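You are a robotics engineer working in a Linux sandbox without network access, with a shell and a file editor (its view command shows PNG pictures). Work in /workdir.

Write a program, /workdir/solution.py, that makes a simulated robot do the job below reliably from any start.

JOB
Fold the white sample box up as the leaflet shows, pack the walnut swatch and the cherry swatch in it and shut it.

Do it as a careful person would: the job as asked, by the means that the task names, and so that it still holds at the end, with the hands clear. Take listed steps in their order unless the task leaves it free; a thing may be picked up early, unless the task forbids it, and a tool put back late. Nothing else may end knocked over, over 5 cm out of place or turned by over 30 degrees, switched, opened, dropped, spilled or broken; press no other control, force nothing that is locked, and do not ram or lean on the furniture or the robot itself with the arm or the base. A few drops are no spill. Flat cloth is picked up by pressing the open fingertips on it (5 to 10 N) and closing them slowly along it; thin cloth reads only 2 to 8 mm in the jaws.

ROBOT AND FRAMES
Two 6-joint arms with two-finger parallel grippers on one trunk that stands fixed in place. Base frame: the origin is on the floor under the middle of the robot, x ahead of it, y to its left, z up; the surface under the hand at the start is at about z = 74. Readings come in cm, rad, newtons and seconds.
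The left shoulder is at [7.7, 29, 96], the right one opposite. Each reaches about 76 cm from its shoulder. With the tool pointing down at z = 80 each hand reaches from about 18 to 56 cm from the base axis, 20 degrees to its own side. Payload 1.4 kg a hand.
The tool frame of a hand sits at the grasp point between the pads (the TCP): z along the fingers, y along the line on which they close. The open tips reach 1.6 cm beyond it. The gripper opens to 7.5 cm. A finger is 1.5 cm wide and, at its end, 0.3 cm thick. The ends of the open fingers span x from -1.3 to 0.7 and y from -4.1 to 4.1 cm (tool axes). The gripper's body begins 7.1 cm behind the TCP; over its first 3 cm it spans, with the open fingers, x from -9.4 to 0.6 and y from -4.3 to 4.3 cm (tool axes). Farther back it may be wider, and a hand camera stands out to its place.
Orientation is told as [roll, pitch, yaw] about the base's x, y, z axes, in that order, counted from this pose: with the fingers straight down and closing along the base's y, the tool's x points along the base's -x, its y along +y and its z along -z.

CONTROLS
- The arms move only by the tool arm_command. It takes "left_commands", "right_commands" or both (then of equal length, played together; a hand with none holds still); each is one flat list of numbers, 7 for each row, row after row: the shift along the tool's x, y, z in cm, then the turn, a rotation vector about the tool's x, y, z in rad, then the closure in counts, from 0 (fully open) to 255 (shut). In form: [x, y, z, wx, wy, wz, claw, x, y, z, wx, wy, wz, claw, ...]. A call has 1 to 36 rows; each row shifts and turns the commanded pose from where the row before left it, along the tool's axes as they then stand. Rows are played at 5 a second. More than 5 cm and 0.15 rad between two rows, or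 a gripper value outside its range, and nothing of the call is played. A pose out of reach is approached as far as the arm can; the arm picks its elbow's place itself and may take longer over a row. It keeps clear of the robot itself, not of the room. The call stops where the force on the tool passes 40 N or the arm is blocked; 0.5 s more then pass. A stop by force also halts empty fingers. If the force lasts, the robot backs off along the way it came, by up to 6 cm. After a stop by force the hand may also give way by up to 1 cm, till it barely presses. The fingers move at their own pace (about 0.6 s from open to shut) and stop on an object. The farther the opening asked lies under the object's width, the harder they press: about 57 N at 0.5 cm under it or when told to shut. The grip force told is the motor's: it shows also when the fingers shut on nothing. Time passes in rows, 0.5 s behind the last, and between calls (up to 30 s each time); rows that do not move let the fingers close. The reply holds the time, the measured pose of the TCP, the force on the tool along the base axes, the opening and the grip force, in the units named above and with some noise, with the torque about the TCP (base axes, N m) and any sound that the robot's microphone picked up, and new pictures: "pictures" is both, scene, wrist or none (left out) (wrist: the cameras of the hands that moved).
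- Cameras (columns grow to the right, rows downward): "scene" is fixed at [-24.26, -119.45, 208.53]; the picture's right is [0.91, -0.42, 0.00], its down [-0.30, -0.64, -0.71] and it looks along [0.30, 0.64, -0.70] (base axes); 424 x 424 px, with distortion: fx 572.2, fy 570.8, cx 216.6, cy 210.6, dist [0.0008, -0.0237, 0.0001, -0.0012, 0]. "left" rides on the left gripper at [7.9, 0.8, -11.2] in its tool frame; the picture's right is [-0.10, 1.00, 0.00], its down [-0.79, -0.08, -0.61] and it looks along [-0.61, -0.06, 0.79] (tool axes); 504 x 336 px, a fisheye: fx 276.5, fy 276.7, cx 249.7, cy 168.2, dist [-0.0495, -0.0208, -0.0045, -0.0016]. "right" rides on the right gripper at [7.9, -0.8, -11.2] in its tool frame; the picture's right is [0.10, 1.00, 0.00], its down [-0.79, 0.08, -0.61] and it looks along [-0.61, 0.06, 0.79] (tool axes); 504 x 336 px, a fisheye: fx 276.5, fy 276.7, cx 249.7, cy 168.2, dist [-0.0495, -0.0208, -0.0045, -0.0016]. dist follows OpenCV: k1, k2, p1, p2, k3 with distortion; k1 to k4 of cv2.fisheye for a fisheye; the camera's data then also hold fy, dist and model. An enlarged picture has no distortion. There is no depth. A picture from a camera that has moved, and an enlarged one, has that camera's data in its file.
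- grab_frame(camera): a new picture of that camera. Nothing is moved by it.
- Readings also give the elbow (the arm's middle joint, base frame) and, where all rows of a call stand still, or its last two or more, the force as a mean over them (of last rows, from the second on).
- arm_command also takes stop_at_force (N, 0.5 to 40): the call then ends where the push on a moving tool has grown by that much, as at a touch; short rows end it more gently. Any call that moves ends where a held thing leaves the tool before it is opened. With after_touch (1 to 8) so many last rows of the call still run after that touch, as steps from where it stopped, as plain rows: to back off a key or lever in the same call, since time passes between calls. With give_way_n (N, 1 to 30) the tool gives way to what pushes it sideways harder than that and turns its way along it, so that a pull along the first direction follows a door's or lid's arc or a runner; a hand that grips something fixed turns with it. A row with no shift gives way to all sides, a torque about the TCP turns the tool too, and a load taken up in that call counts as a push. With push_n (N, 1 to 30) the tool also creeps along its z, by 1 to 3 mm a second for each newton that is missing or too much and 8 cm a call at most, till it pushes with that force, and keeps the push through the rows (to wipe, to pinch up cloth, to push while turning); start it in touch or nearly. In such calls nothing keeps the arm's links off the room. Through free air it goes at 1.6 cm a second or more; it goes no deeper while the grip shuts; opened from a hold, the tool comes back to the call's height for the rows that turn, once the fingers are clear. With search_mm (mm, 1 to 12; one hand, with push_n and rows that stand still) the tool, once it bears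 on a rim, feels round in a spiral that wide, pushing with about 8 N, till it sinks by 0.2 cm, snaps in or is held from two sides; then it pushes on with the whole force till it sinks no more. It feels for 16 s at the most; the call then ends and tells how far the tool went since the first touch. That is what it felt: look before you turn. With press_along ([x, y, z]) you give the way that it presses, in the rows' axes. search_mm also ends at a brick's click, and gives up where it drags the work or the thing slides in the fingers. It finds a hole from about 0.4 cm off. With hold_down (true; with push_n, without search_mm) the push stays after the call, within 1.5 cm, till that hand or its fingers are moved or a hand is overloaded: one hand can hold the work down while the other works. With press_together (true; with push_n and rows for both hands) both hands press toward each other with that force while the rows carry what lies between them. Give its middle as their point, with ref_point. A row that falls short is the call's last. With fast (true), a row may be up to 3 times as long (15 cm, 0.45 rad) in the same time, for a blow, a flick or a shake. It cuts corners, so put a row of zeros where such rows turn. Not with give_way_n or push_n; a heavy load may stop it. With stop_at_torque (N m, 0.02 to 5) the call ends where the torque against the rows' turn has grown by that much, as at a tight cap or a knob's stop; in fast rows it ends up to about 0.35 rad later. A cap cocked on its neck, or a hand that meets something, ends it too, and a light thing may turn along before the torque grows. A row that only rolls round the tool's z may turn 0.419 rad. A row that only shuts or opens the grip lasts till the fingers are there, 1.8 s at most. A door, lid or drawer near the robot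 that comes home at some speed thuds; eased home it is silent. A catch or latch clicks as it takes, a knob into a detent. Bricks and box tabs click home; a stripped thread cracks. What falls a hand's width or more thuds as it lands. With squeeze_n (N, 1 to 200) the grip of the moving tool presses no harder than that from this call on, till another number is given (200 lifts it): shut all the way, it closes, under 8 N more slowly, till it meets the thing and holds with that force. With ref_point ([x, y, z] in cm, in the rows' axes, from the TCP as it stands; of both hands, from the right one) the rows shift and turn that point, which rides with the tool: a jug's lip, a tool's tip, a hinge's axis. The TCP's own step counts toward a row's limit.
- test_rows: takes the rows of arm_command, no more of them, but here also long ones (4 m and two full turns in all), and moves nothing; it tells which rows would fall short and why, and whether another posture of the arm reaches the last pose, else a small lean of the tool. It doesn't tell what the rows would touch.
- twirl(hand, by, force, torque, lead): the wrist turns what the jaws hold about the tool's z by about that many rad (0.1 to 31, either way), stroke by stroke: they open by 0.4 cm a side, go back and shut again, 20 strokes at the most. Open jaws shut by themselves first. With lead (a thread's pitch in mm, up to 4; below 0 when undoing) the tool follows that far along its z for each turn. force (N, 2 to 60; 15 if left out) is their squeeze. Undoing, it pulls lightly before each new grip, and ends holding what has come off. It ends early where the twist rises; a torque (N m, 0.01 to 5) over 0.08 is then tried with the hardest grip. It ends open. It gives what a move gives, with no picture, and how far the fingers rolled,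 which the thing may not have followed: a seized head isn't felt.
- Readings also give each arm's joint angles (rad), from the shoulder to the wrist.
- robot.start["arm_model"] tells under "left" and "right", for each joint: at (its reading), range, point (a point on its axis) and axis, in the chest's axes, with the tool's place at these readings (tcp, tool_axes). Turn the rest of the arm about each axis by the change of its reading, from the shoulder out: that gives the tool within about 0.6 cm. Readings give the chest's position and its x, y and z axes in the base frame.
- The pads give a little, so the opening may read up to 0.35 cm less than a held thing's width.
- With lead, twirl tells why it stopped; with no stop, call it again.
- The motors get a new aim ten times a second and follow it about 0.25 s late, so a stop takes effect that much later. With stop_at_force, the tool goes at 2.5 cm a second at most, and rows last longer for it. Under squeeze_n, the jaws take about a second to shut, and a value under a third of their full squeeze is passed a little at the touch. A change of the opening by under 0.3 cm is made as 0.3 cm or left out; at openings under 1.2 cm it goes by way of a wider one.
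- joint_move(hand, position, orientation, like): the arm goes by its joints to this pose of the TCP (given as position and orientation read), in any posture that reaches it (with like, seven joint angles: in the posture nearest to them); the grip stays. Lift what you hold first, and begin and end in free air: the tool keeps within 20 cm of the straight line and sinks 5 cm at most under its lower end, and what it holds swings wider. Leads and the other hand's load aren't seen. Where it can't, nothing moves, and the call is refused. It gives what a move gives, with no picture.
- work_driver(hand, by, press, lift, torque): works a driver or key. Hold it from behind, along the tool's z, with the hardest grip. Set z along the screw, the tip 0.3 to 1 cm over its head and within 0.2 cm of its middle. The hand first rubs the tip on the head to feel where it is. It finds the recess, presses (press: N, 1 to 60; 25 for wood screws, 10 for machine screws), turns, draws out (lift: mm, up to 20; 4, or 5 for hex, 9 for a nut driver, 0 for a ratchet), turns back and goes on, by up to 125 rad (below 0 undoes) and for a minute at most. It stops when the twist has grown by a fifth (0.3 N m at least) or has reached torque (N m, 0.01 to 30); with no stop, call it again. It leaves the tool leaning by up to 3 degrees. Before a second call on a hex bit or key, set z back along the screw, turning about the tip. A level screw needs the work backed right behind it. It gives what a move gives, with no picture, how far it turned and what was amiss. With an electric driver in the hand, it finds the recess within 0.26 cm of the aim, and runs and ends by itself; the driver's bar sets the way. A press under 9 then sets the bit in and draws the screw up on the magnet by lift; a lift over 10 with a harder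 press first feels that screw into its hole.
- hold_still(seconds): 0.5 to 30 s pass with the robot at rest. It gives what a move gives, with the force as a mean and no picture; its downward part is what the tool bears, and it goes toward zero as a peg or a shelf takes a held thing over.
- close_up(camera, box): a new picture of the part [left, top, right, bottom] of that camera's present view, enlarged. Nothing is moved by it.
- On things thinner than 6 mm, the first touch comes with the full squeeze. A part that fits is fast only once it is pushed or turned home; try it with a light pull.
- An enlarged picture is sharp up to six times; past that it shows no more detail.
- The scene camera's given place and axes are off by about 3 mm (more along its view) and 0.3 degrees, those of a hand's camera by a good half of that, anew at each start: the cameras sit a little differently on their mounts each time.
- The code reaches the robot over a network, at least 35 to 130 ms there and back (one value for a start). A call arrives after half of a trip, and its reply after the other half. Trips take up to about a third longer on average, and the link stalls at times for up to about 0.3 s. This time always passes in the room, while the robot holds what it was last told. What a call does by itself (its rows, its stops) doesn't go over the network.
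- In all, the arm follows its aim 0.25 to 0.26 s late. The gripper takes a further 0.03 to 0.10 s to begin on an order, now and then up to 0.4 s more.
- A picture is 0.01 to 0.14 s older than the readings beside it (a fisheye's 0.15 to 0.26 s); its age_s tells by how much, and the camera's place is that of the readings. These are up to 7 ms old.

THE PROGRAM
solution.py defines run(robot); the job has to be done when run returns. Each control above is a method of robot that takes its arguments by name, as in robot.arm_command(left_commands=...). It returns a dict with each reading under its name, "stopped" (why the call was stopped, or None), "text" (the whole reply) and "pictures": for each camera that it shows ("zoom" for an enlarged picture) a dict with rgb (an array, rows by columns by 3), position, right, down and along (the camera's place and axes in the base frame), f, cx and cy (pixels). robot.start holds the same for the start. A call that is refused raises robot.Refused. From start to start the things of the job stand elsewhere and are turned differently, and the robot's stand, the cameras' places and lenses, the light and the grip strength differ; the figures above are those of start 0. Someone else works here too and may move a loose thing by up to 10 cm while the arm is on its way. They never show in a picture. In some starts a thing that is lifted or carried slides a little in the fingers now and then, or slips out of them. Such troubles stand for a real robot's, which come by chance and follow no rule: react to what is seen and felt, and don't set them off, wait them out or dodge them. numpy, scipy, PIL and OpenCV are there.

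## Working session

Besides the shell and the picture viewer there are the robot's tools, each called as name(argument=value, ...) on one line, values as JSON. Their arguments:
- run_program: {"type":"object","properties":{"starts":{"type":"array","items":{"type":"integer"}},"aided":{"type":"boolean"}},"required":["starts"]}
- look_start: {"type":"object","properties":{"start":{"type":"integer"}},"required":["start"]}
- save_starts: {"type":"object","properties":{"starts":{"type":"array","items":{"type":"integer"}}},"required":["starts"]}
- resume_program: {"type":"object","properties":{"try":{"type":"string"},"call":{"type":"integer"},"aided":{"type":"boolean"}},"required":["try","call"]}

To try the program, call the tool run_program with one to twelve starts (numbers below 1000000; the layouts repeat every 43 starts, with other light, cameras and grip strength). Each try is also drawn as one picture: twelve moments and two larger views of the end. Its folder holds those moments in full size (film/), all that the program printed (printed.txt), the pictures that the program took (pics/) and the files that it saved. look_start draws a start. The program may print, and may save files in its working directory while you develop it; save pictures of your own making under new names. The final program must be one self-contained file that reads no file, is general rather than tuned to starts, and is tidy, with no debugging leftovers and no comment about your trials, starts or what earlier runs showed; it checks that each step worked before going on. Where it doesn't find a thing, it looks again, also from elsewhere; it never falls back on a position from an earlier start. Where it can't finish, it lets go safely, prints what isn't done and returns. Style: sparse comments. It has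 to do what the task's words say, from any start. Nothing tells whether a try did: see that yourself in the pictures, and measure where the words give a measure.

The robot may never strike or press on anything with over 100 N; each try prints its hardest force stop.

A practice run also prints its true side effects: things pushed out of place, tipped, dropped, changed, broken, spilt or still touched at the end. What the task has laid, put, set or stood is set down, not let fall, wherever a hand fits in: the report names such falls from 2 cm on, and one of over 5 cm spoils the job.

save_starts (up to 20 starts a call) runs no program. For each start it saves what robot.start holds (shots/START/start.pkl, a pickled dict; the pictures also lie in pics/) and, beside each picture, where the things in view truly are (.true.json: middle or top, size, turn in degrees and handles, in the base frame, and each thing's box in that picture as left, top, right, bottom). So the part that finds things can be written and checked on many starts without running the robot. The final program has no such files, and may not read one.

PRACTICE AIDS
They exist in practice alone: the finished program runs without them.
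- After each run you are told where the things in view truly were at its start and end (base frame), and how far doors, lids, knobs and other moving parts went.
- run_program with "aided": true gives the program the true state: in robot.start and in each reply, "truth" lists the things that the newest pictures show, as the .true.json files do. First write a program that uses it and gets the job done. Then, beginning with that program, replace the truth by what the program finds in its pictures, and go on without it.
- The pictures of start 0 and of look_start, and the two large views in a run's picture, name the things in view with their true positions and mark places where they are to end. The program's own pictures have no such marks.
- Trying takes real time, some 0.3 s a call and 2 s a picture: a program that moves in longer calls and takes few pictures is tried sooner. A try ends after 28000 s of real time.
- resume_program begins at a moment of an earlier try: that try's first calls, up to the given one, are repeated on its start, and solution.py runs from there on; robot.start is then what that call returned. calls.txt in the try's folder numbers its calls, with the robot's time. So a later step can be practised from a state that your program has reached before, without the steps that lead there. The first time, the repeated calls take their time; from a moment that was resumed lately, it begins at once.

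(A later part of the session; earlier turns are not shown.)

```bash
cd /workdir && ls && wc -l src/*.py dev/*.py
```

```text
dev
lg.sh
mk.sh
mont.py
pics
runs
shots
solution.py
src
start0
view
   53 src/00_head.py
  136 src/10_blank.py
  119 src/20_arm.py
  146 src/30_see.py
  170 src/40_cell.py
   41 dev/base0.py
   33 dev/body.py
   89 dev/bot.py
  104 dev/box.py
   22 dev/cam.py
   72 dev/dbg.py
   38 dev/dry.py
   21 dev/e1.py
    4 dev/e10.py
   54 dev/e11.py
    6 dev/e12.py
   17 dev/e13.py
   21 dev/e14.py
    9 dev/e15.py
   21 dev/e2.py
   26 dev/e3.py
   15 dev/e4.py
   28 dev/e5.py
   21 dev/e6.py
   37 dev/e7.py
   36 dev/e8.py
   27 dev/e9.py
    6 dev/env.py
   91 dev/fit.py
   42 dev/kin.py
   10 dev/x0.py
   45 dev/x1.py
  155 dev/x2.py
 1715 total
```

```bash
cd /workdir && cat src/00_head.py src/10_blank.py src/20_arm.py
```

```text
"""Folds the sample box from its flat blank, packs the two swatches and shuts the lid.

Lengths are in cm, forces in N. The box frame has its origin under the middle of the base, u towards
the far side wall, v towards the lid and z up.
"""
import cv2
import numpy as np
from scipy.spatial.transform import Rotation

rad, deg, norm = np.radians, np.degrees, np.linalg.norm
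U, V, Z = np.eye(3)
HANDS = ('left', 'right')


class Trouble(Exception):
    pass


def skew(a):
    return np.array([[0, -a[2], a[1]], [a[2], 0, -a[0]], [-a[1], a[0], 0]])


def rv(w):
    angle = norm(w)
    K = skew(np.asarray(w) / max(angle, 1e-12))
    return np.eye(3) + np.sin(angle) * K + (1 - np.cos(angle)) * K @ K


def rvec(R):
    return Rotation.from_matrix(R).as_rotvec()


def turn(axis, degrees):
    return rv(rad(degrees) * np.asarray(axis, float))


def cross(a, b):
    return a[..., [1, 2, 0]] * b[..., [2, 0, 1]] - a[..., [2, 0, 1]] * b[..., [1, 2, 0]]


def unit(a):
    return a / (norm(a, axis=-1, keepdims=True) + 1e-12)


def heading(degrees):
    return np.array([np.cos(rad(degrees)), np.sin(rad(degrees)), 0])


def down(yaw=0, lean=0, towards=0):
    """Tool pointing down with its body towards yaw, then leant so that the fingers point towards a heading."""
    return turn(heading(towards - 90), lean) @ turn(Z, yaw) @ np.diag([-1.0, 1.0, -1.0])


# The blank

CARD = 0.3


def mirrored(half):
    return half + [(-u, v) for u, v in half[::-1]]


def blank_panels():
    """name: parent, a point of the crease, the way the panel lies from it, its convex outlines."""
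    tabs = [[(s * 3.9, -18.18), (s * 7.0, -18.18), (s * 7.2, -17.88), (s * 3.7, -17.88)] for s in (1, -1)]
    panels = {
        'base': (None, (0, 0), (1, 0), [mirrored([(9.65, -8.16), (9.65, 8.17)])]),
        'front': ('base', (0, -8.16), (0, -1), [mirrored([(9.8, -12.86), (9.8, -8.16)])]),
        'top': ('front', (0, -12.86), (0, -1), [mirrored([(9.45, -13.54), (9.45, -12.86)])]),
        'inner': ('top', (0, -13.54), (0, -1), [mirrored([(9.25, -17.88), (9.45, -13.54)])] + tabs),
        'back': ('base', (0, 8.17), (0, 1), [mirrored([(9.65, 8.17), (9.65, 12.87)])]),
        'lid': ('back', (0, 12.87), (0, 1), [mirrored([(9.2, 12.87), (9.2, 28.13)])]),
        'tuck': ('lid', (0, 28.13), (0, 1), [mirrored([(8.7, 28.13), (7.5, 32.0)])])}
    for s, at in ((1, 'far '), (-1, 'near ')):
        for name, parent, crease, way, shape in (
                ('side', 'base', (9.65, 0), (s, 0), [(9.65, -7.82), (14.37, -7.82), (14.37, 7.82), (9.65, 7.82)]),
                ('front ear', at + 'side', (0, -7.82), (0, -1),
                 [(10.03, -7.82), (10.03, -13.64), (13.22, -13.64), (14.22, -11.6), (14.22, -7.82)]),
                ('back ear', at + 'side', (0, 7.82), (0, 1),
                 [(10.03, 7.82), (14.22, 7.82), (14.22, 11.3), (13.22, 13.3), (10.03, 13.3)]),
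                ('wing', 'lid', (9.2, 0), (s, 0),
                 [(9.2, 13.45), (9.95, 13.65), (10.75, 14.15), (11.5, 15.0), (12.3, 16.15), (13.1, 17.8), (13.1, 26.0),
                  (9.2, 27.45)])):
            panels[at + name] = (parent, (s * crease[0], crease[1]), way, [[(s * u, v) for u, v in shape]])
    return panels


def borders(shape):
    """Start, direction, length and outward normal of each side of a convex outline."""
    start = np.array(shape, float)
    step = np.roll(start, -1, 0) - start
    out = unit(step)[:, ::-1] * [1, -1]
    return start, unit(step), norm(step, axis=1), out * np.sign(out[0] @ (start[0] - start.mean(0)))


BLANK = blank_panels()
NAMES = list(BLANK)
PIECES = [(i, *borders(shape)) for i, name in enumerate(NAMES) for shape in BLANK[name][3]]
CREASE = np.array([[*BLANK[name][1], CARD / 2] for name in NAMES])
WAY = np.array([[*BLANK[name][2], 0.0] for name in NAMES])
HINGE = cross(WAY, Z)
PARENT = [None] + [NAMES.index(BLANK[name][0]) for name in NAMES[1:]]


def carried():
    """[i, j] tells whether panel j swings with the crease of panel i."""
    below = np.eye(len(NAMES), dtype=bool)
    for i in range(len(NAMES) - 1, 0, -1):
        below[PARENT[i]] |= below[i]
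    return below


def outline(step=0.4):
    """Samples along all borders: panel, point, outward normal, and whether the border is a crease."""
    rows = []
    for i, *sides in PIECES:
        for start, way, length, out in zip(*sides):
            n = max(1, int(length / step))
            for p in start + ((np.arange(n) + 0.5) / n * length)[:, None] * way:
                joined = any(np.all(np.sum((p + 0.05 * out - a) * o, 1) < 0.02) for _, a, _, _, o in PIECES)
                rows.append([i, *p, CARD / 2, *out, 0, joined])
    rows = np.array(rows)
    return rows[:, 0].astype(int), rows[:, 1:4], rows[:, 4:7], rows[:, 7] > 0


CARRIED = carried()
EDGE_PANEL, EDGE_POINT, EDGE_OUT, EDGE_JOINED = outline()


class Shape:
    """The blank with its base at (B, c) and its creases at the given angles."""

    def __init__(self, B, c, angles):
        self.R, self.t = np.empty((len(NAMES), 3, 3)), np.empty((len(NAMES), 3))
        self.R[0], self.t[0] = B, c
        for i in range(1, len(NAMES)):
            j = PARENT[i]
            self.R[i] = self.R[j] @ rv(angles[i] * HINGE[i])
            self.t[i] = self.t[j] + (self.R[j] - self.R[i]) @ CREASE[i]

    def at(self, name, u, v, z=CARD / 2):
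        i = NAMES.index(name)
        return self.R[i] @ [u, v, z] + self.t[i]

    def axes(self, name):
        return self.R[NAMES.index(name)]

    def edge(self, idx, face):
        """Points on one face of the card, and the outward and face normals there."""
        R = self.R[EDGE_PANEL[idx]]
        local = EDGE_POINT[idx] + np.multiply.outer(face, Z) * CARD / 2
        return (np.einsum('nij,nj->ni', R, local) + self.t[EDGE_PANEL[idx]],
                np.einsum('nij,nj->ni', R, EDGE_OUT[idx]), R[:, :, 2])

    def hit(self, eye, points):
        """Share of the way from the eye to each point at which the ray first meets the card."""
        first = np.full(len(points), np.inf)
        for i, start, _, _, out in PIECES:
            e, d = (eye - self.t[i]) @ self.R[i], (points - eye) @ self.R[i]
            for z in (0, CARD):
                s = (z - e[2]) / np.where(np.abs(d[:, 2]) < 1e-9, 1e-9, d[:, 2])
                inside = ((e[:2] + s[:, None] * d[:, :2]) @ out.T < np.sum(start * out, 1)).all(1)
                first = np.where(inside & (s > 0), np.minimum(first, s), first)
        return first

    def seen(self, eye):
        """Border samples in sight that have something darker beyond them, and the face turned to the eye."""
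        idx = np.arange(len(EDGE_POINT))
        middle, out, up = self.edge(idx, 0 * idx)
        ray = unit(eye - middle)
        facing = np.sum(ray * up, 1)
        P = self.edge(idx, np.sign(facing))[0]
        near = 1 - 0.1 / norm(eye - P, axis=1)
        beyond = self.hit(eye, P + 0.25 * out)
        rim = (np.sum(ray * out, 1) > 0.25) & ~EDGE_JOINED & (beyond > near)
        keep = (self.hit(eye, P - 0.1 * out) > near) & (np.abs(facing) > 0.12) & (np.isinf(beyond) | rim)
        return idx[keep], np.sign(facing[keep])

    def gap(self, balls, skip=()):
        """Least distance from any of the balls to the card."""
        best = np.inf
        for i, start, _, _, out in PIECES:
            if NAMES[i] not in skip:
                p = (balls[:, :3] - self.t[i]) @ self.R[i]
                beside = np.maximum((p[:, :2] @ out.T - np.sum(start * out, 1)).max(1), 0)
                best = min(best, (np.hypot(beside, p[:, 2] - CARD / 2) - CARD / 2 - balls[:, 3]).min())
        return best


# The arms

SERVO = np.array([80, 80, 80, 10, 10, 10]) * 100.0  # N cm per rad
FLEX = rad([0.12, 0.05, 0.05, 0.3, 0.35, 0.5]) / 100  # rad per N cm
OPEN = 7.5
TIP = np.array([0.15, 0, 1.6])


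def hand_balls(width):
    """Balls (x, y, z, r) that cover a hand in its tool frame."""
    balls = []
    for s in (-1, 1):
        for t in np.linspace(0, 1, 6):
            balls.append((0.4 + 0.3 * t, s * (width / 2 + 0.1 + 1.5 * t), 1.3 - 6.4 * t, 0.35 + 0.7 * t))
            balls.append((-0.2 - 6.7 * t, s * (width / 2 + 0.1 + 1.8 * t), 1.3 - 5.9 * t, 0.35 + 0.8 * t))
    balls += [(x, y, -6.9, 1.1) for x in (-9.2, -4.4, 0.4) for y in (-5.7, -1.9, 1.9, 5.7)]
    balls += [(-4.4, 0, z, 3.0) for z in (-11, -14, -16.5)]
    balls += [(3.5, 0, -12.2, 1.2), (6.3, 0, -12.2, 1.2), (9.3, 0, -11.9, 2.3)]
    return np.array(balls)


def read_pose(reply, hand):
    R = Rotation.from_euler('xyz', reply[hand + '_orientation']).as_matrix() @ down()
    return np.array(reply[hand + '_position'], float), R


class Arm:
    """Kinematics and state of one arm. Joint angles are true ones: the reading plus self.offset."""

    def __init__(self, start, hand):
        model = start['arm_model'][hand]
        chest, origin = np.array(start['chest axes'], float).T, np.array(start['chest position'], float)
        self.hand = hand
        self.side = 1 if hand == 'left' else -1
        self.joints = [i for i, a in enumerate(model['axis']) if norm(a) > 0.5]
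        self.home, self.range = np.array(model['at'])[self.joints], np.array(model['range'])[self.joints]
        self.point = np.array(model['point'])[self.joints] @ chest.T + origin
        self.axis = unit(np.array(model['axis'])[self.joints] @ chest.T)
        self.K = np.array([skew(a) for a in self.axis])
        self.tcp = chest @ model['tcp'] + origin
        self.tool = Rotation.from_matrix(chest @ np.array(model['tool_axes']).T).as_matrix()
        self.offset, self.claw, self.sizes = np.zeros(6), 0, {}
        self.read(start)
        self.aim, self.aim_pose = self.reading, read_pose(start, hand)

    def read(self, reply):
        self.reading = np.array(reply[self.hand + '_joint angles'])[self.joints]
        self.width = reply[self.hand + '_gripper_width']
        self.force = np.array(reply[self.hand + '_wrist_force'])

    @property
    def q(self):
        return self.reading + self.offset - (self.aim - self.reading) * SERVO * FLEX

    def fk(self, q):
        d = (q - self.home)[:, None, None]
        steps = np.eye(3) + np.sin(d) * self.K + (1 - np.cos(d)) * (self.K @ self.K)
        R, t = np.eye(3), np.zeros(3)
        points, axes = np.empty((6, 3)), np.empty((6, 3))
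        for i in range(6):
            points[i], axes[i] = R @ self.point[i] + t, R @ self.axis[i]
            R = R @ steps[i]
            t = points[i] - R @ self.point[i]
        return R @ self.tcp + t, R @ self.tool, points, axes

    def where(self, point=TIP):
        p, R = self.fk(self.q)[:2]
        return p + R @ point

    def ik(self, p, R, q=None):
        if q is None:
            q = self.home.copy()
            q[0] = -np.arctan2(*(p - self.point[0])[1::-1])
            q[5] = rvec(self.fk(q * [1, 1, 1, 1, 1, 0])[1].T @ R)[2] * (self.axis[5] @ self.tool[:, 2])
        for _ in range(30):
            at, A, points, axes = self.fk(q)
            error = np.r_[p - at, 20 * rvec(R @ A.T)]
            if error @ error < 1e-4:
                return (q + np.pi) % (2 * np.pi) - np.pi
            J = np.vstack([cross(axes, at - points).T, 20 * axes.T])
            step = np.linalg.solve(J.T @ J + 0.3 * np.eye(6), J.T @ error)
            q = q + step * min(1, 0.5 / np.abs(step).max())
        return None

    def margin(self, q):
        """Distance in rad to the nearest joint limit."""
        if q is None:
            return -1.0
        return min((q - self.offset - self.range[:, 0]).min(), (self.range[:, 1] - q + self.offset).min())

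    def loaded(self, q, loads):
        """The angles to aim at, so that the arm stands at q while it exerts these (point, force) loads."""
        _, _, points, axes = self.fk(q)
        return q + sum(cross(axes, at - points) @ force for at, force in loads) * (1 / SERVO + FLEX)

    def balls(self, q, width=None):
        p, R, points, axes = self.fk(q)
        width = round(self.width if width is None else width, 1)
        if width not in self.sizes:
            self.sizes[width] = hand_balls(width)
        hand = self.sizes[width]
        knee = points[2] - 5.8 * cross(axes[2], unit(points[3] - points[2]))
        out = points[4] - points[5]
        motor = points[4] + 3.1 * unit(out - axes[5] * (out @ axes[5]))
        parts = [np.column_stack([hand[:, :3] @ R.T + p, hand[:, 3]])]
        for a, b, n, r in ((points[3], motor, 3, 3.8), (knee, points[3], 7, 4.3), (points[2], knee, 2, 4.5)):
            parts.append(np.column_stack([a + np.arange(n)[:, None] / (n - 1) * (b - a), np.full(n, r)]))
        return np.vstack(parts)


def ball_gap(A, B):
    return (norm(A[:, None, :3] - B[None, :, :3], axis=2) - A[:, None, 3] - B[None, :, 3]).min()


def block_gap(balls, middle, half, R=np.eye(3)):
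    outside = np.maximum(np.abs((balls[:, :3] - middle) @ R) - half, 0)
    return (norm(outside, axis=1) - balls[:, 3]).min()
```

```bash
cd /workdir && cat src/30_see.py src/40_cell.py
```

```text
# Pictures

class View:
    """An undistorted picture with its camera."""

    def __init__(self, picture):
        self.rgb, self.f = picture['rgb'], picture['f']
        self.centre = np.array([picture['cx'], picture['cy']])
        self.eye = np.array(picture['position'], float)
        self.M = np.array([picture['right'], picture['down'], picture['along']], float).T
        soft = cv2.GaussianBlur(self.rgb, (0, 0), 1.5).astype(np.float32)
        top, low = soft.max(2), soft.min(2)
        dark = ((top < 0.45 * np.percentile(top, 90)) & (top - low < 0.25 * top + 6)).astype(np.uint8)
        square = np.ones((7, 7), np.uint8)
        self.hidden = cv2.dilate(cv2.morphologyEx(dark, cv2.MORPH_OPEN, square), square) > 0
        tone = cv2.GaussianBlur(np.log(self.rgb[..., 2].astype(np.float32) + 25), (0, 0), 0.8)
        self.tone = np.where(self.hidden, np.nan, tone).astype(np.float32)

    def project(self, points):
        local = (points - self.eye) @ self.M
        return self.f * local[..., :2] / np.maximum(local[..., 2:], 1e-3) + self.centre, local[..., 2]

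    def slope(self, points, normals):
        """How far each point's image moves along its normal, per cm that the point moves."""
        local = (points - self.eye) @ self.M
        depth = np.maximum(local[:, 2:], 1e-3)
        return np.column_stack([normals, -np.sum(normals * local[:, :2] / depth, 1)]) @ self.M.T * self.f / depth

    def across(self, shape, idx, face):
        """Border samples that lie in the picture: index, face, point, pixel and outward normal in the picture."""
        P, out, up = shape.edge(idx, face)
        uv, depth = self.project(P)
        normal = unit(self.project(P + 0.05 * cross(up, out))[0] - uv)[:, ::-1] * [1, -1]
        normal *= np.sign(np.sum(normal * (self.project(P + 0.05 * out)[0] - uv), 1))[:, None]
        ok = (depth > 4) & (uv > 3).all(1) & (uv < np.array(self.rgb.shape[1::-1]) - 3).all(1)
        return idx[ok], face[ok], P[ok], uv[ok], normal[ok]

    def edges(self, uv, normal, reach):
        """Offset and strength of the likeliest fall from light to dark along each normal."""
        steps = np.arange(-np.ceil(reach.max()) - 1.5, np.ceil(reach.max()) + 1.6, 0.5)
        line = sample(self.tone, uv[:, None] + steps[None, :, None] * normal[:, None])
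        fall = np.nan_to_num(line[:, :-4] - line[:, 4:])
        before, here, after, steps = fall[:, :-2], fall[:, 1:-1], fall[:, 2:], steps[3:-3]
        peak = (here >= before) & (here > after) & (before > 0) & (after > 0) & (np.abs(steps) <= reach[:, None])
        score = np.where(peak, np.minimum(here, 0.25) * np.exp(-0.5 * (steps / reach[:, None]) ** 2), 0)
        best = np.arange(len(uv)), score.argmax(1)
        bend = np.minimum(before[best] - 2 * here[best] + after[best], -1e-6)
        return steps[best[1]] + 0.25 * (before[best] - after[best]) / bend, score[best] / 0.25


def sample(image, uv):
    return cv2.remap(image, np.asarray(uv, np.float32), None, cv2.INTER_LINEAR, borderValue=np.nan)


class Tracker:
    """Kalman filter over the box's place, its creases, and each arm's joint offsets and camera mount."""
    SHIFT, TURN, FOLD = slice(0, 3), slice(3, 6), slice(6, 6 + len(NAMES))

    def __init__(self, arms, table):
        self.arms, self.first = arms, {h: self.FOLD.stop + 18 * i for i, h in enumerate(HANDS)}
        self.x = np.zeros(self.FOLD.stop + 36)
        self.x[2] = table
        arm = np.r_[rad([1, 1, 1, 1.5, 1.5, 2]), np.zeros(6), [0.15] * 3, rad([0.2] * 3)]
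        self.C = np.diag(np.r_[2, 2, 0.2, 0, 0, 0.1, np.zeros(len(NAMES)), arm, arm] ** 2)

    def doubt(self, index, sigma, value=None):
        """Forget what is known of these states."""
        self.C[index, :], self.C[:, index] = 0, 0
        where = np.arange(len(self.x))[index]
        self.C[where, where] = np.square(sigma)
        if value is not None:
            self.x[index] = value

    def may_have_moved(self, shift, degrees):
        self.C[[0, 1, 5], [0, 1, 5]] += np.square([shift, shift, rad(degrees)])

    def expect(self, name, degrees, sigma=0.0):
        self.doubt(self.FOLD.start + NAMES.index(name), rad(sigma), rad(degrees))

    def angle(self, name):
        return deg(self.x[self.FOLD][NAMES.index(name)])

    def spread(self, name):
        return deg(np.sqrt(np.diag(self.C)[self.FOLD][NAMES.index(name)]))

    def shape(self, x=None, folds=()):
        x = self.x if x is None else x
        angles = x[self.FOLD].copy()
        for name, degrees in dict(folds).items():
            angles[NAMES.index(name)] = rad(degrees)
        return Shape(rv(x[3:6] * [1, 1, 0]) @ rv(x[5] * Z), x[:3], angles)

    def place(self, view, arm, x):
        """Put the view's camera where the state says it is; returns the twists that would move it."""
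        own = x[self.first[arm.hand]:][:18]
        p, R, points, axes = arm.fk(arm.q - arm.offset + own[:6] + own[6:12])
        view.eye, view.M = p + R @ (view.mount[0] + own[12:15]), R @ rv(own[15:]) @ view.mount[1]
        joints = np.column_stack([axes, cross(points, axes)])
        return np.vstack([joints, joints, np.column_stack([np.zeros((3, 3)), R.T]),
                          np.column_stack([R.T, cross(view.eye, R.T)])])

    def jacobian(self, view, arm, x, shape, idx, P, normal):
        twists = np.zeros((len(x), 6))
        twists[self.first[arm.hand]:][:18] = -self.place(view, arm, x)
        twists[self.SHIFT, 3:] = np.eye(3)
        twists[self.TURN] = np.column_stack([np.eye(3), cross(x[:3], np.eye(3))])
        hinges = np.einsum('nij,nj->ni', shape.R, HINGE)
        twists[self.FOLD] = np.column_stack([hinges, cross(np.einsum('nij,nj->ni', shape.R, CREASE) + shape.t, hinges)])
        slope = view.slope(P, normal)
        J = np.column_stack([cross(P, slope), slope]) @ twists.T
        J[:, self.FOLD] *= CARRIED[:, EDGE_PANEL[idx]].T
        return J, norm(slope, axis=1)

    def fit(self, view, arm):
        """Match the blank's borders to a hand's picture; returns the share of them that was found."""
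        self.doubt(slice(self.first[arm.hand] + 6, self.first[arm.hand] + 12), rad(0.25), 0)
        x, C = self.x.copy(), self.C
        for share in (1, 0.7, 0.45, 0.25, 0.12, 0.05, 0, 0):
            shape = self.shape(x)
            self.place(view, arm, x)
            idx, face, P, uv, normal = view.across(shape, *shape.seen(view.eye))
            if len(idx) < 10:
                return 0.0
            J, scale = self.jacobian(view, arm, x, shape, idx, P, normal)
            noise = np.hypot(0.4, 0.05 * scale)
            wide = np.sqrt(np.sum(J @ (share ** 2 * self.C + C * (share < 0.3)) * J, 1))
            reach = np.minimum(2.5 * wide + 4 * noise, 45)
            offset, strength = view.edges(uv, normal, reach)
            rest, sigma = offset, np.maximum(reach / 4, noise)
            for _ in range(4):
                weight = (strength > 0.25) / (8 * sigma ** 2 + 8 * rest ** 2)
                A = J.T @ (weight[:, None] * J)
                C = self.C @ np.linalg.inv(np.eye(len(x)) + A @ self.C)
                step = self.x - x + C @ (J.T @ (weight * offset) + A @ (x - self.x))
                rest = offset - J @ step
            x = x + step
        self.x, self.C = x, (C + C.T) / 2
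        self.place(view, arm, x)
        for hand, a in self.arms.items():
            own = x[self.first[hand]:]
            a.offset = own[:6] + own[6:12]
        shown = np.isfinite(sample(view.tone, uv[None])[0])
        view.matched = idx[shown], ((strength > 0.25) & (np.abs(rest) < 2.5 * noise))[shown]
        return view.matched[1].mean() if shown.any() else 0.0


# Moving and looking

PLATFORM = np.array([3.65, 0, 82.15]), np.array([13.65, 45, 4.35])
WIDE = [20, 0, 484, 335]


class Cell:
    """The robot with what it knows of the table."""

    def __init__(self, robot):
        self.robot, self.reply = robot, robot.start
        self.arms = {hand: Arm(robot.start, hand) for hand in HANDS}
        self.box = Tracker(self.arms, 74.0)
        self.things = {}
        self.heard = ''
        self.random = np.random.default_rng(0)

    @property
    def table(self):
        return self.box.x[2]

    def other(self, arm):
        return self.arms['right' if arm.hand == 'left' else 'left']

    def take(self, reply):
        self.reply = reply
        self.heard += reply['text']
        for arm in self.arms.values():
            arm.read(reply)

    def rows(self, arm, path, pace):
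        """Rows, with the aim after each, for a path of (joint angles, opening or None)."""
        rows, aim, (p, R), claw = [], arm.aim, arm.aim_pose, arm.claw
        for goal, width in path:
            goal, start, first = goal - arm.offset, aim, claw
            last = claw if width is None else 255 * np.clip(1 - width / OPEN, 0, 1)
            ends = [arm.fk(start + f * (goal - start))[:2] for f in np.linspace(0, 1, 5)]
            length = max(max(norm(b[0] - a[0]) / pace, norm(rvec(a[1].T @ b[1])) / min(0.13, pace / 20))
                         for a, b in zip(ends, ends[1:]))
            n = max(1, int(np.ceil(4 * length)))
            for f in np.arange(1, n + 1) / n:
                aim, claw = start + f * (goal - start), first + f * (last - first)
                to, To = arm.fk(aim)[:2]
                rows.append(([*R.T @ (to - p), *rvec(R.T @ To), round(claw)], aim, (to, To)))
                p, R = to, To
        return rows

    def play(self, paths, pace=4.0, wait=0, **options):
        """Move the arms along their paths together; False if the robot stopped on the way."""
        rows = {arm: self.rows(arm, path, pace) for arm, path in paths.items()}
        n = max(map(len, rows.values())) + wait
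        for r in rows.values():
            r += [([0] * 6 + r[-1][0][6:], *r[-1][1:])] * (n - len(r))
        for i in range(0, n, 36):
            commands = {a.hand + '_commands': [float(x) for row in r[i:i + 36] for x in row[0]] for a, r in rows.items()}
            self.take(self.robot.arm_command(**commands, **options))
            short = 'out of reach' in self.reply['text']
            for arm, r in rows.items():
                row, arm.aim, arm.aim_pose = r[i:i + 36][-1]
                arm.claw = row[6]
                if self.reply['stopped'] or short:
                    arm.aim, arm.aim_pose = arm.reading, read_pose(self.reply, arm.hand)
            if self.reply['stopped'] or short:
                return False
        return True

    def resume(self, arm):
        """After a stop the commanded pose is not known exactly; a joint move sets it anew."""
        p, R = arm.aim_pose
        angles = Rotation.from_matrix(R @ down()).as_euler('xyz')
        self.take(self.robot.joint_move(hand=arm.hand, position=p.tolist(), orientation=angles.tolist(),
                                        like=list(self.reply[arm.hand + '_joint angles'])))

    def grip(self, arm, width, wait=2, **options):
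        return self.play({arm: [(arm.aim + arm.offset, width)]}, wait=wait, **options)

    def room(self, arm, q, width=None, other=None):
        """Clearance of an arm from the robot itself and from the things that stay where they are."""
        balls = arm.balls(q, width)
        gaps = [block_gap(balls, *PLATFORM) - 0.5] + [block_gap(balls, *b) - 0.5 for b in self.things.values()]
        if other is not None:
            gaps.append(ball_gap(balls, other) - 0.5)
        return min(gaps)

    def other_balls(self, arm):
        other = self.other(arm)
        return np.vstack([other.balls(other.q), other.balls(other.aim + other.offset)])

    def route(self, arm, goal, width):
        """A path in joint space that keeps clear of everything, or None."""
        shape, other, start = self.box.shape(), self.other_balls(arm), arm.aim + arm.offset

        def gap(q):
            balls = np.vstack([arm.balls(q, w) for w in {round(arm.width), round(width)}])
            return min(self.room(arm, q, max(width, arm.width), other) + 1, shape.gap(balls),
                       (balls[:, 2] - balls[:, 3]).min() - self.table)

        ends = [(q, gap(q) - 0.2, min(arm.margin(q) - 0.001, 0.05)) for q in (start, goal)]

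        def slack(q):
            if arm.margin(q) < min(m for _, _, m in ends):
                return -1
            return gap(q) - min(2.0, *(g + 4 * norm(q - end) for end, g, _ in ends))

        def free(a, b):
            length, gone = norm((b - a) * [55, 55, 45, 28, 24, 12]) + 1e-6, 0
            while gone < length:
                s = slack(a + (b - a) * gone / length)
                if s < 0:
                    return False
                gone += max(0.7, s + 0.7)
            return slack(b) >= 0

        def raised(q, height):
            p, R = arm.fk(q)[:2]
            return arm.ik(p + height * Z, R, q)

        if free(start, goal):
            return [goal]
        trees = [[(start, None)], [(goal, None)]]
        seeds = [(k, raised(q, h)) for h in (4, 8, 14) for k, q in enumerate((start, goal))]
        for i in range(500):
            k, q = seeds[i] if i < len(seeds) else (i % 2, None)
            if q is None:
                q = start + self.random.random() * (goal - start) + self.random.normal(0, 0.15 + i / 600, 6)
            near = min(trees[k], key=lambda n: norm(n[0] - q))
            if not free(near[0], q):
                continue
            trees[k].append((q, near))
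            across = min(trees[1 - k], key=lambda n: norm(n[0] - q))
            if free(q, across[0]):
                halves = [[], []]
                for half, node in ((halves[k], trees[k][-1]), (halves[1 - k], across)):
                    while node:
                        half.append(node[0])
                        node = node[1]
                path, short = halves[0][::-1] + halves[1], []
                while len(path) > 1:
                    j = next(j for j in range(len(path) - 1, 0, -1) if j == 1 or free(path[0], path[j]))
                    path = path[j:]
                    short.append(path[0])
                return short
        return None

    def travel(self, arm, goal, width=None, wait=1):
        path = self.route(arm, goal, arm.width if width is None else width)
        if path is None:
            raise Trouble(f'no free way for the {arm.hand} arm')
        if not self.play({arm: [(q, width) for q in path]}, wait=wait):
            raise Trouble(f'the {arm.hand} arm was stopped on its way')

    def settle(self, arm, q, within=0.2):
        """Work off what joint friction leaves of a move in free air."""
        goal = arm.fk(q)
        for _ in range(4):
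            if norm(arm.where() - goal[0] - goal[1] @ TIP) < within:
                return
            self.play({arm: [(arm.aim + arm.offset + q - arm.q, None)]}, wait=1)

    def snap(self, arm, box=WIDE):
        view = View(self.robot.close_up(camera=arm.hand, box=box)['pictures']['zoom'])
        p, R = read_pose(self.reply, arm.hand)
        view.mount = R.T @ (view.eye - p), R.T @ view.M
        self.box.place(view, arm, self.box.x)
        return view

    def look(self, arm, box=WIDE):
        return self.box.fit(self.snap(arm, box), arm)
```

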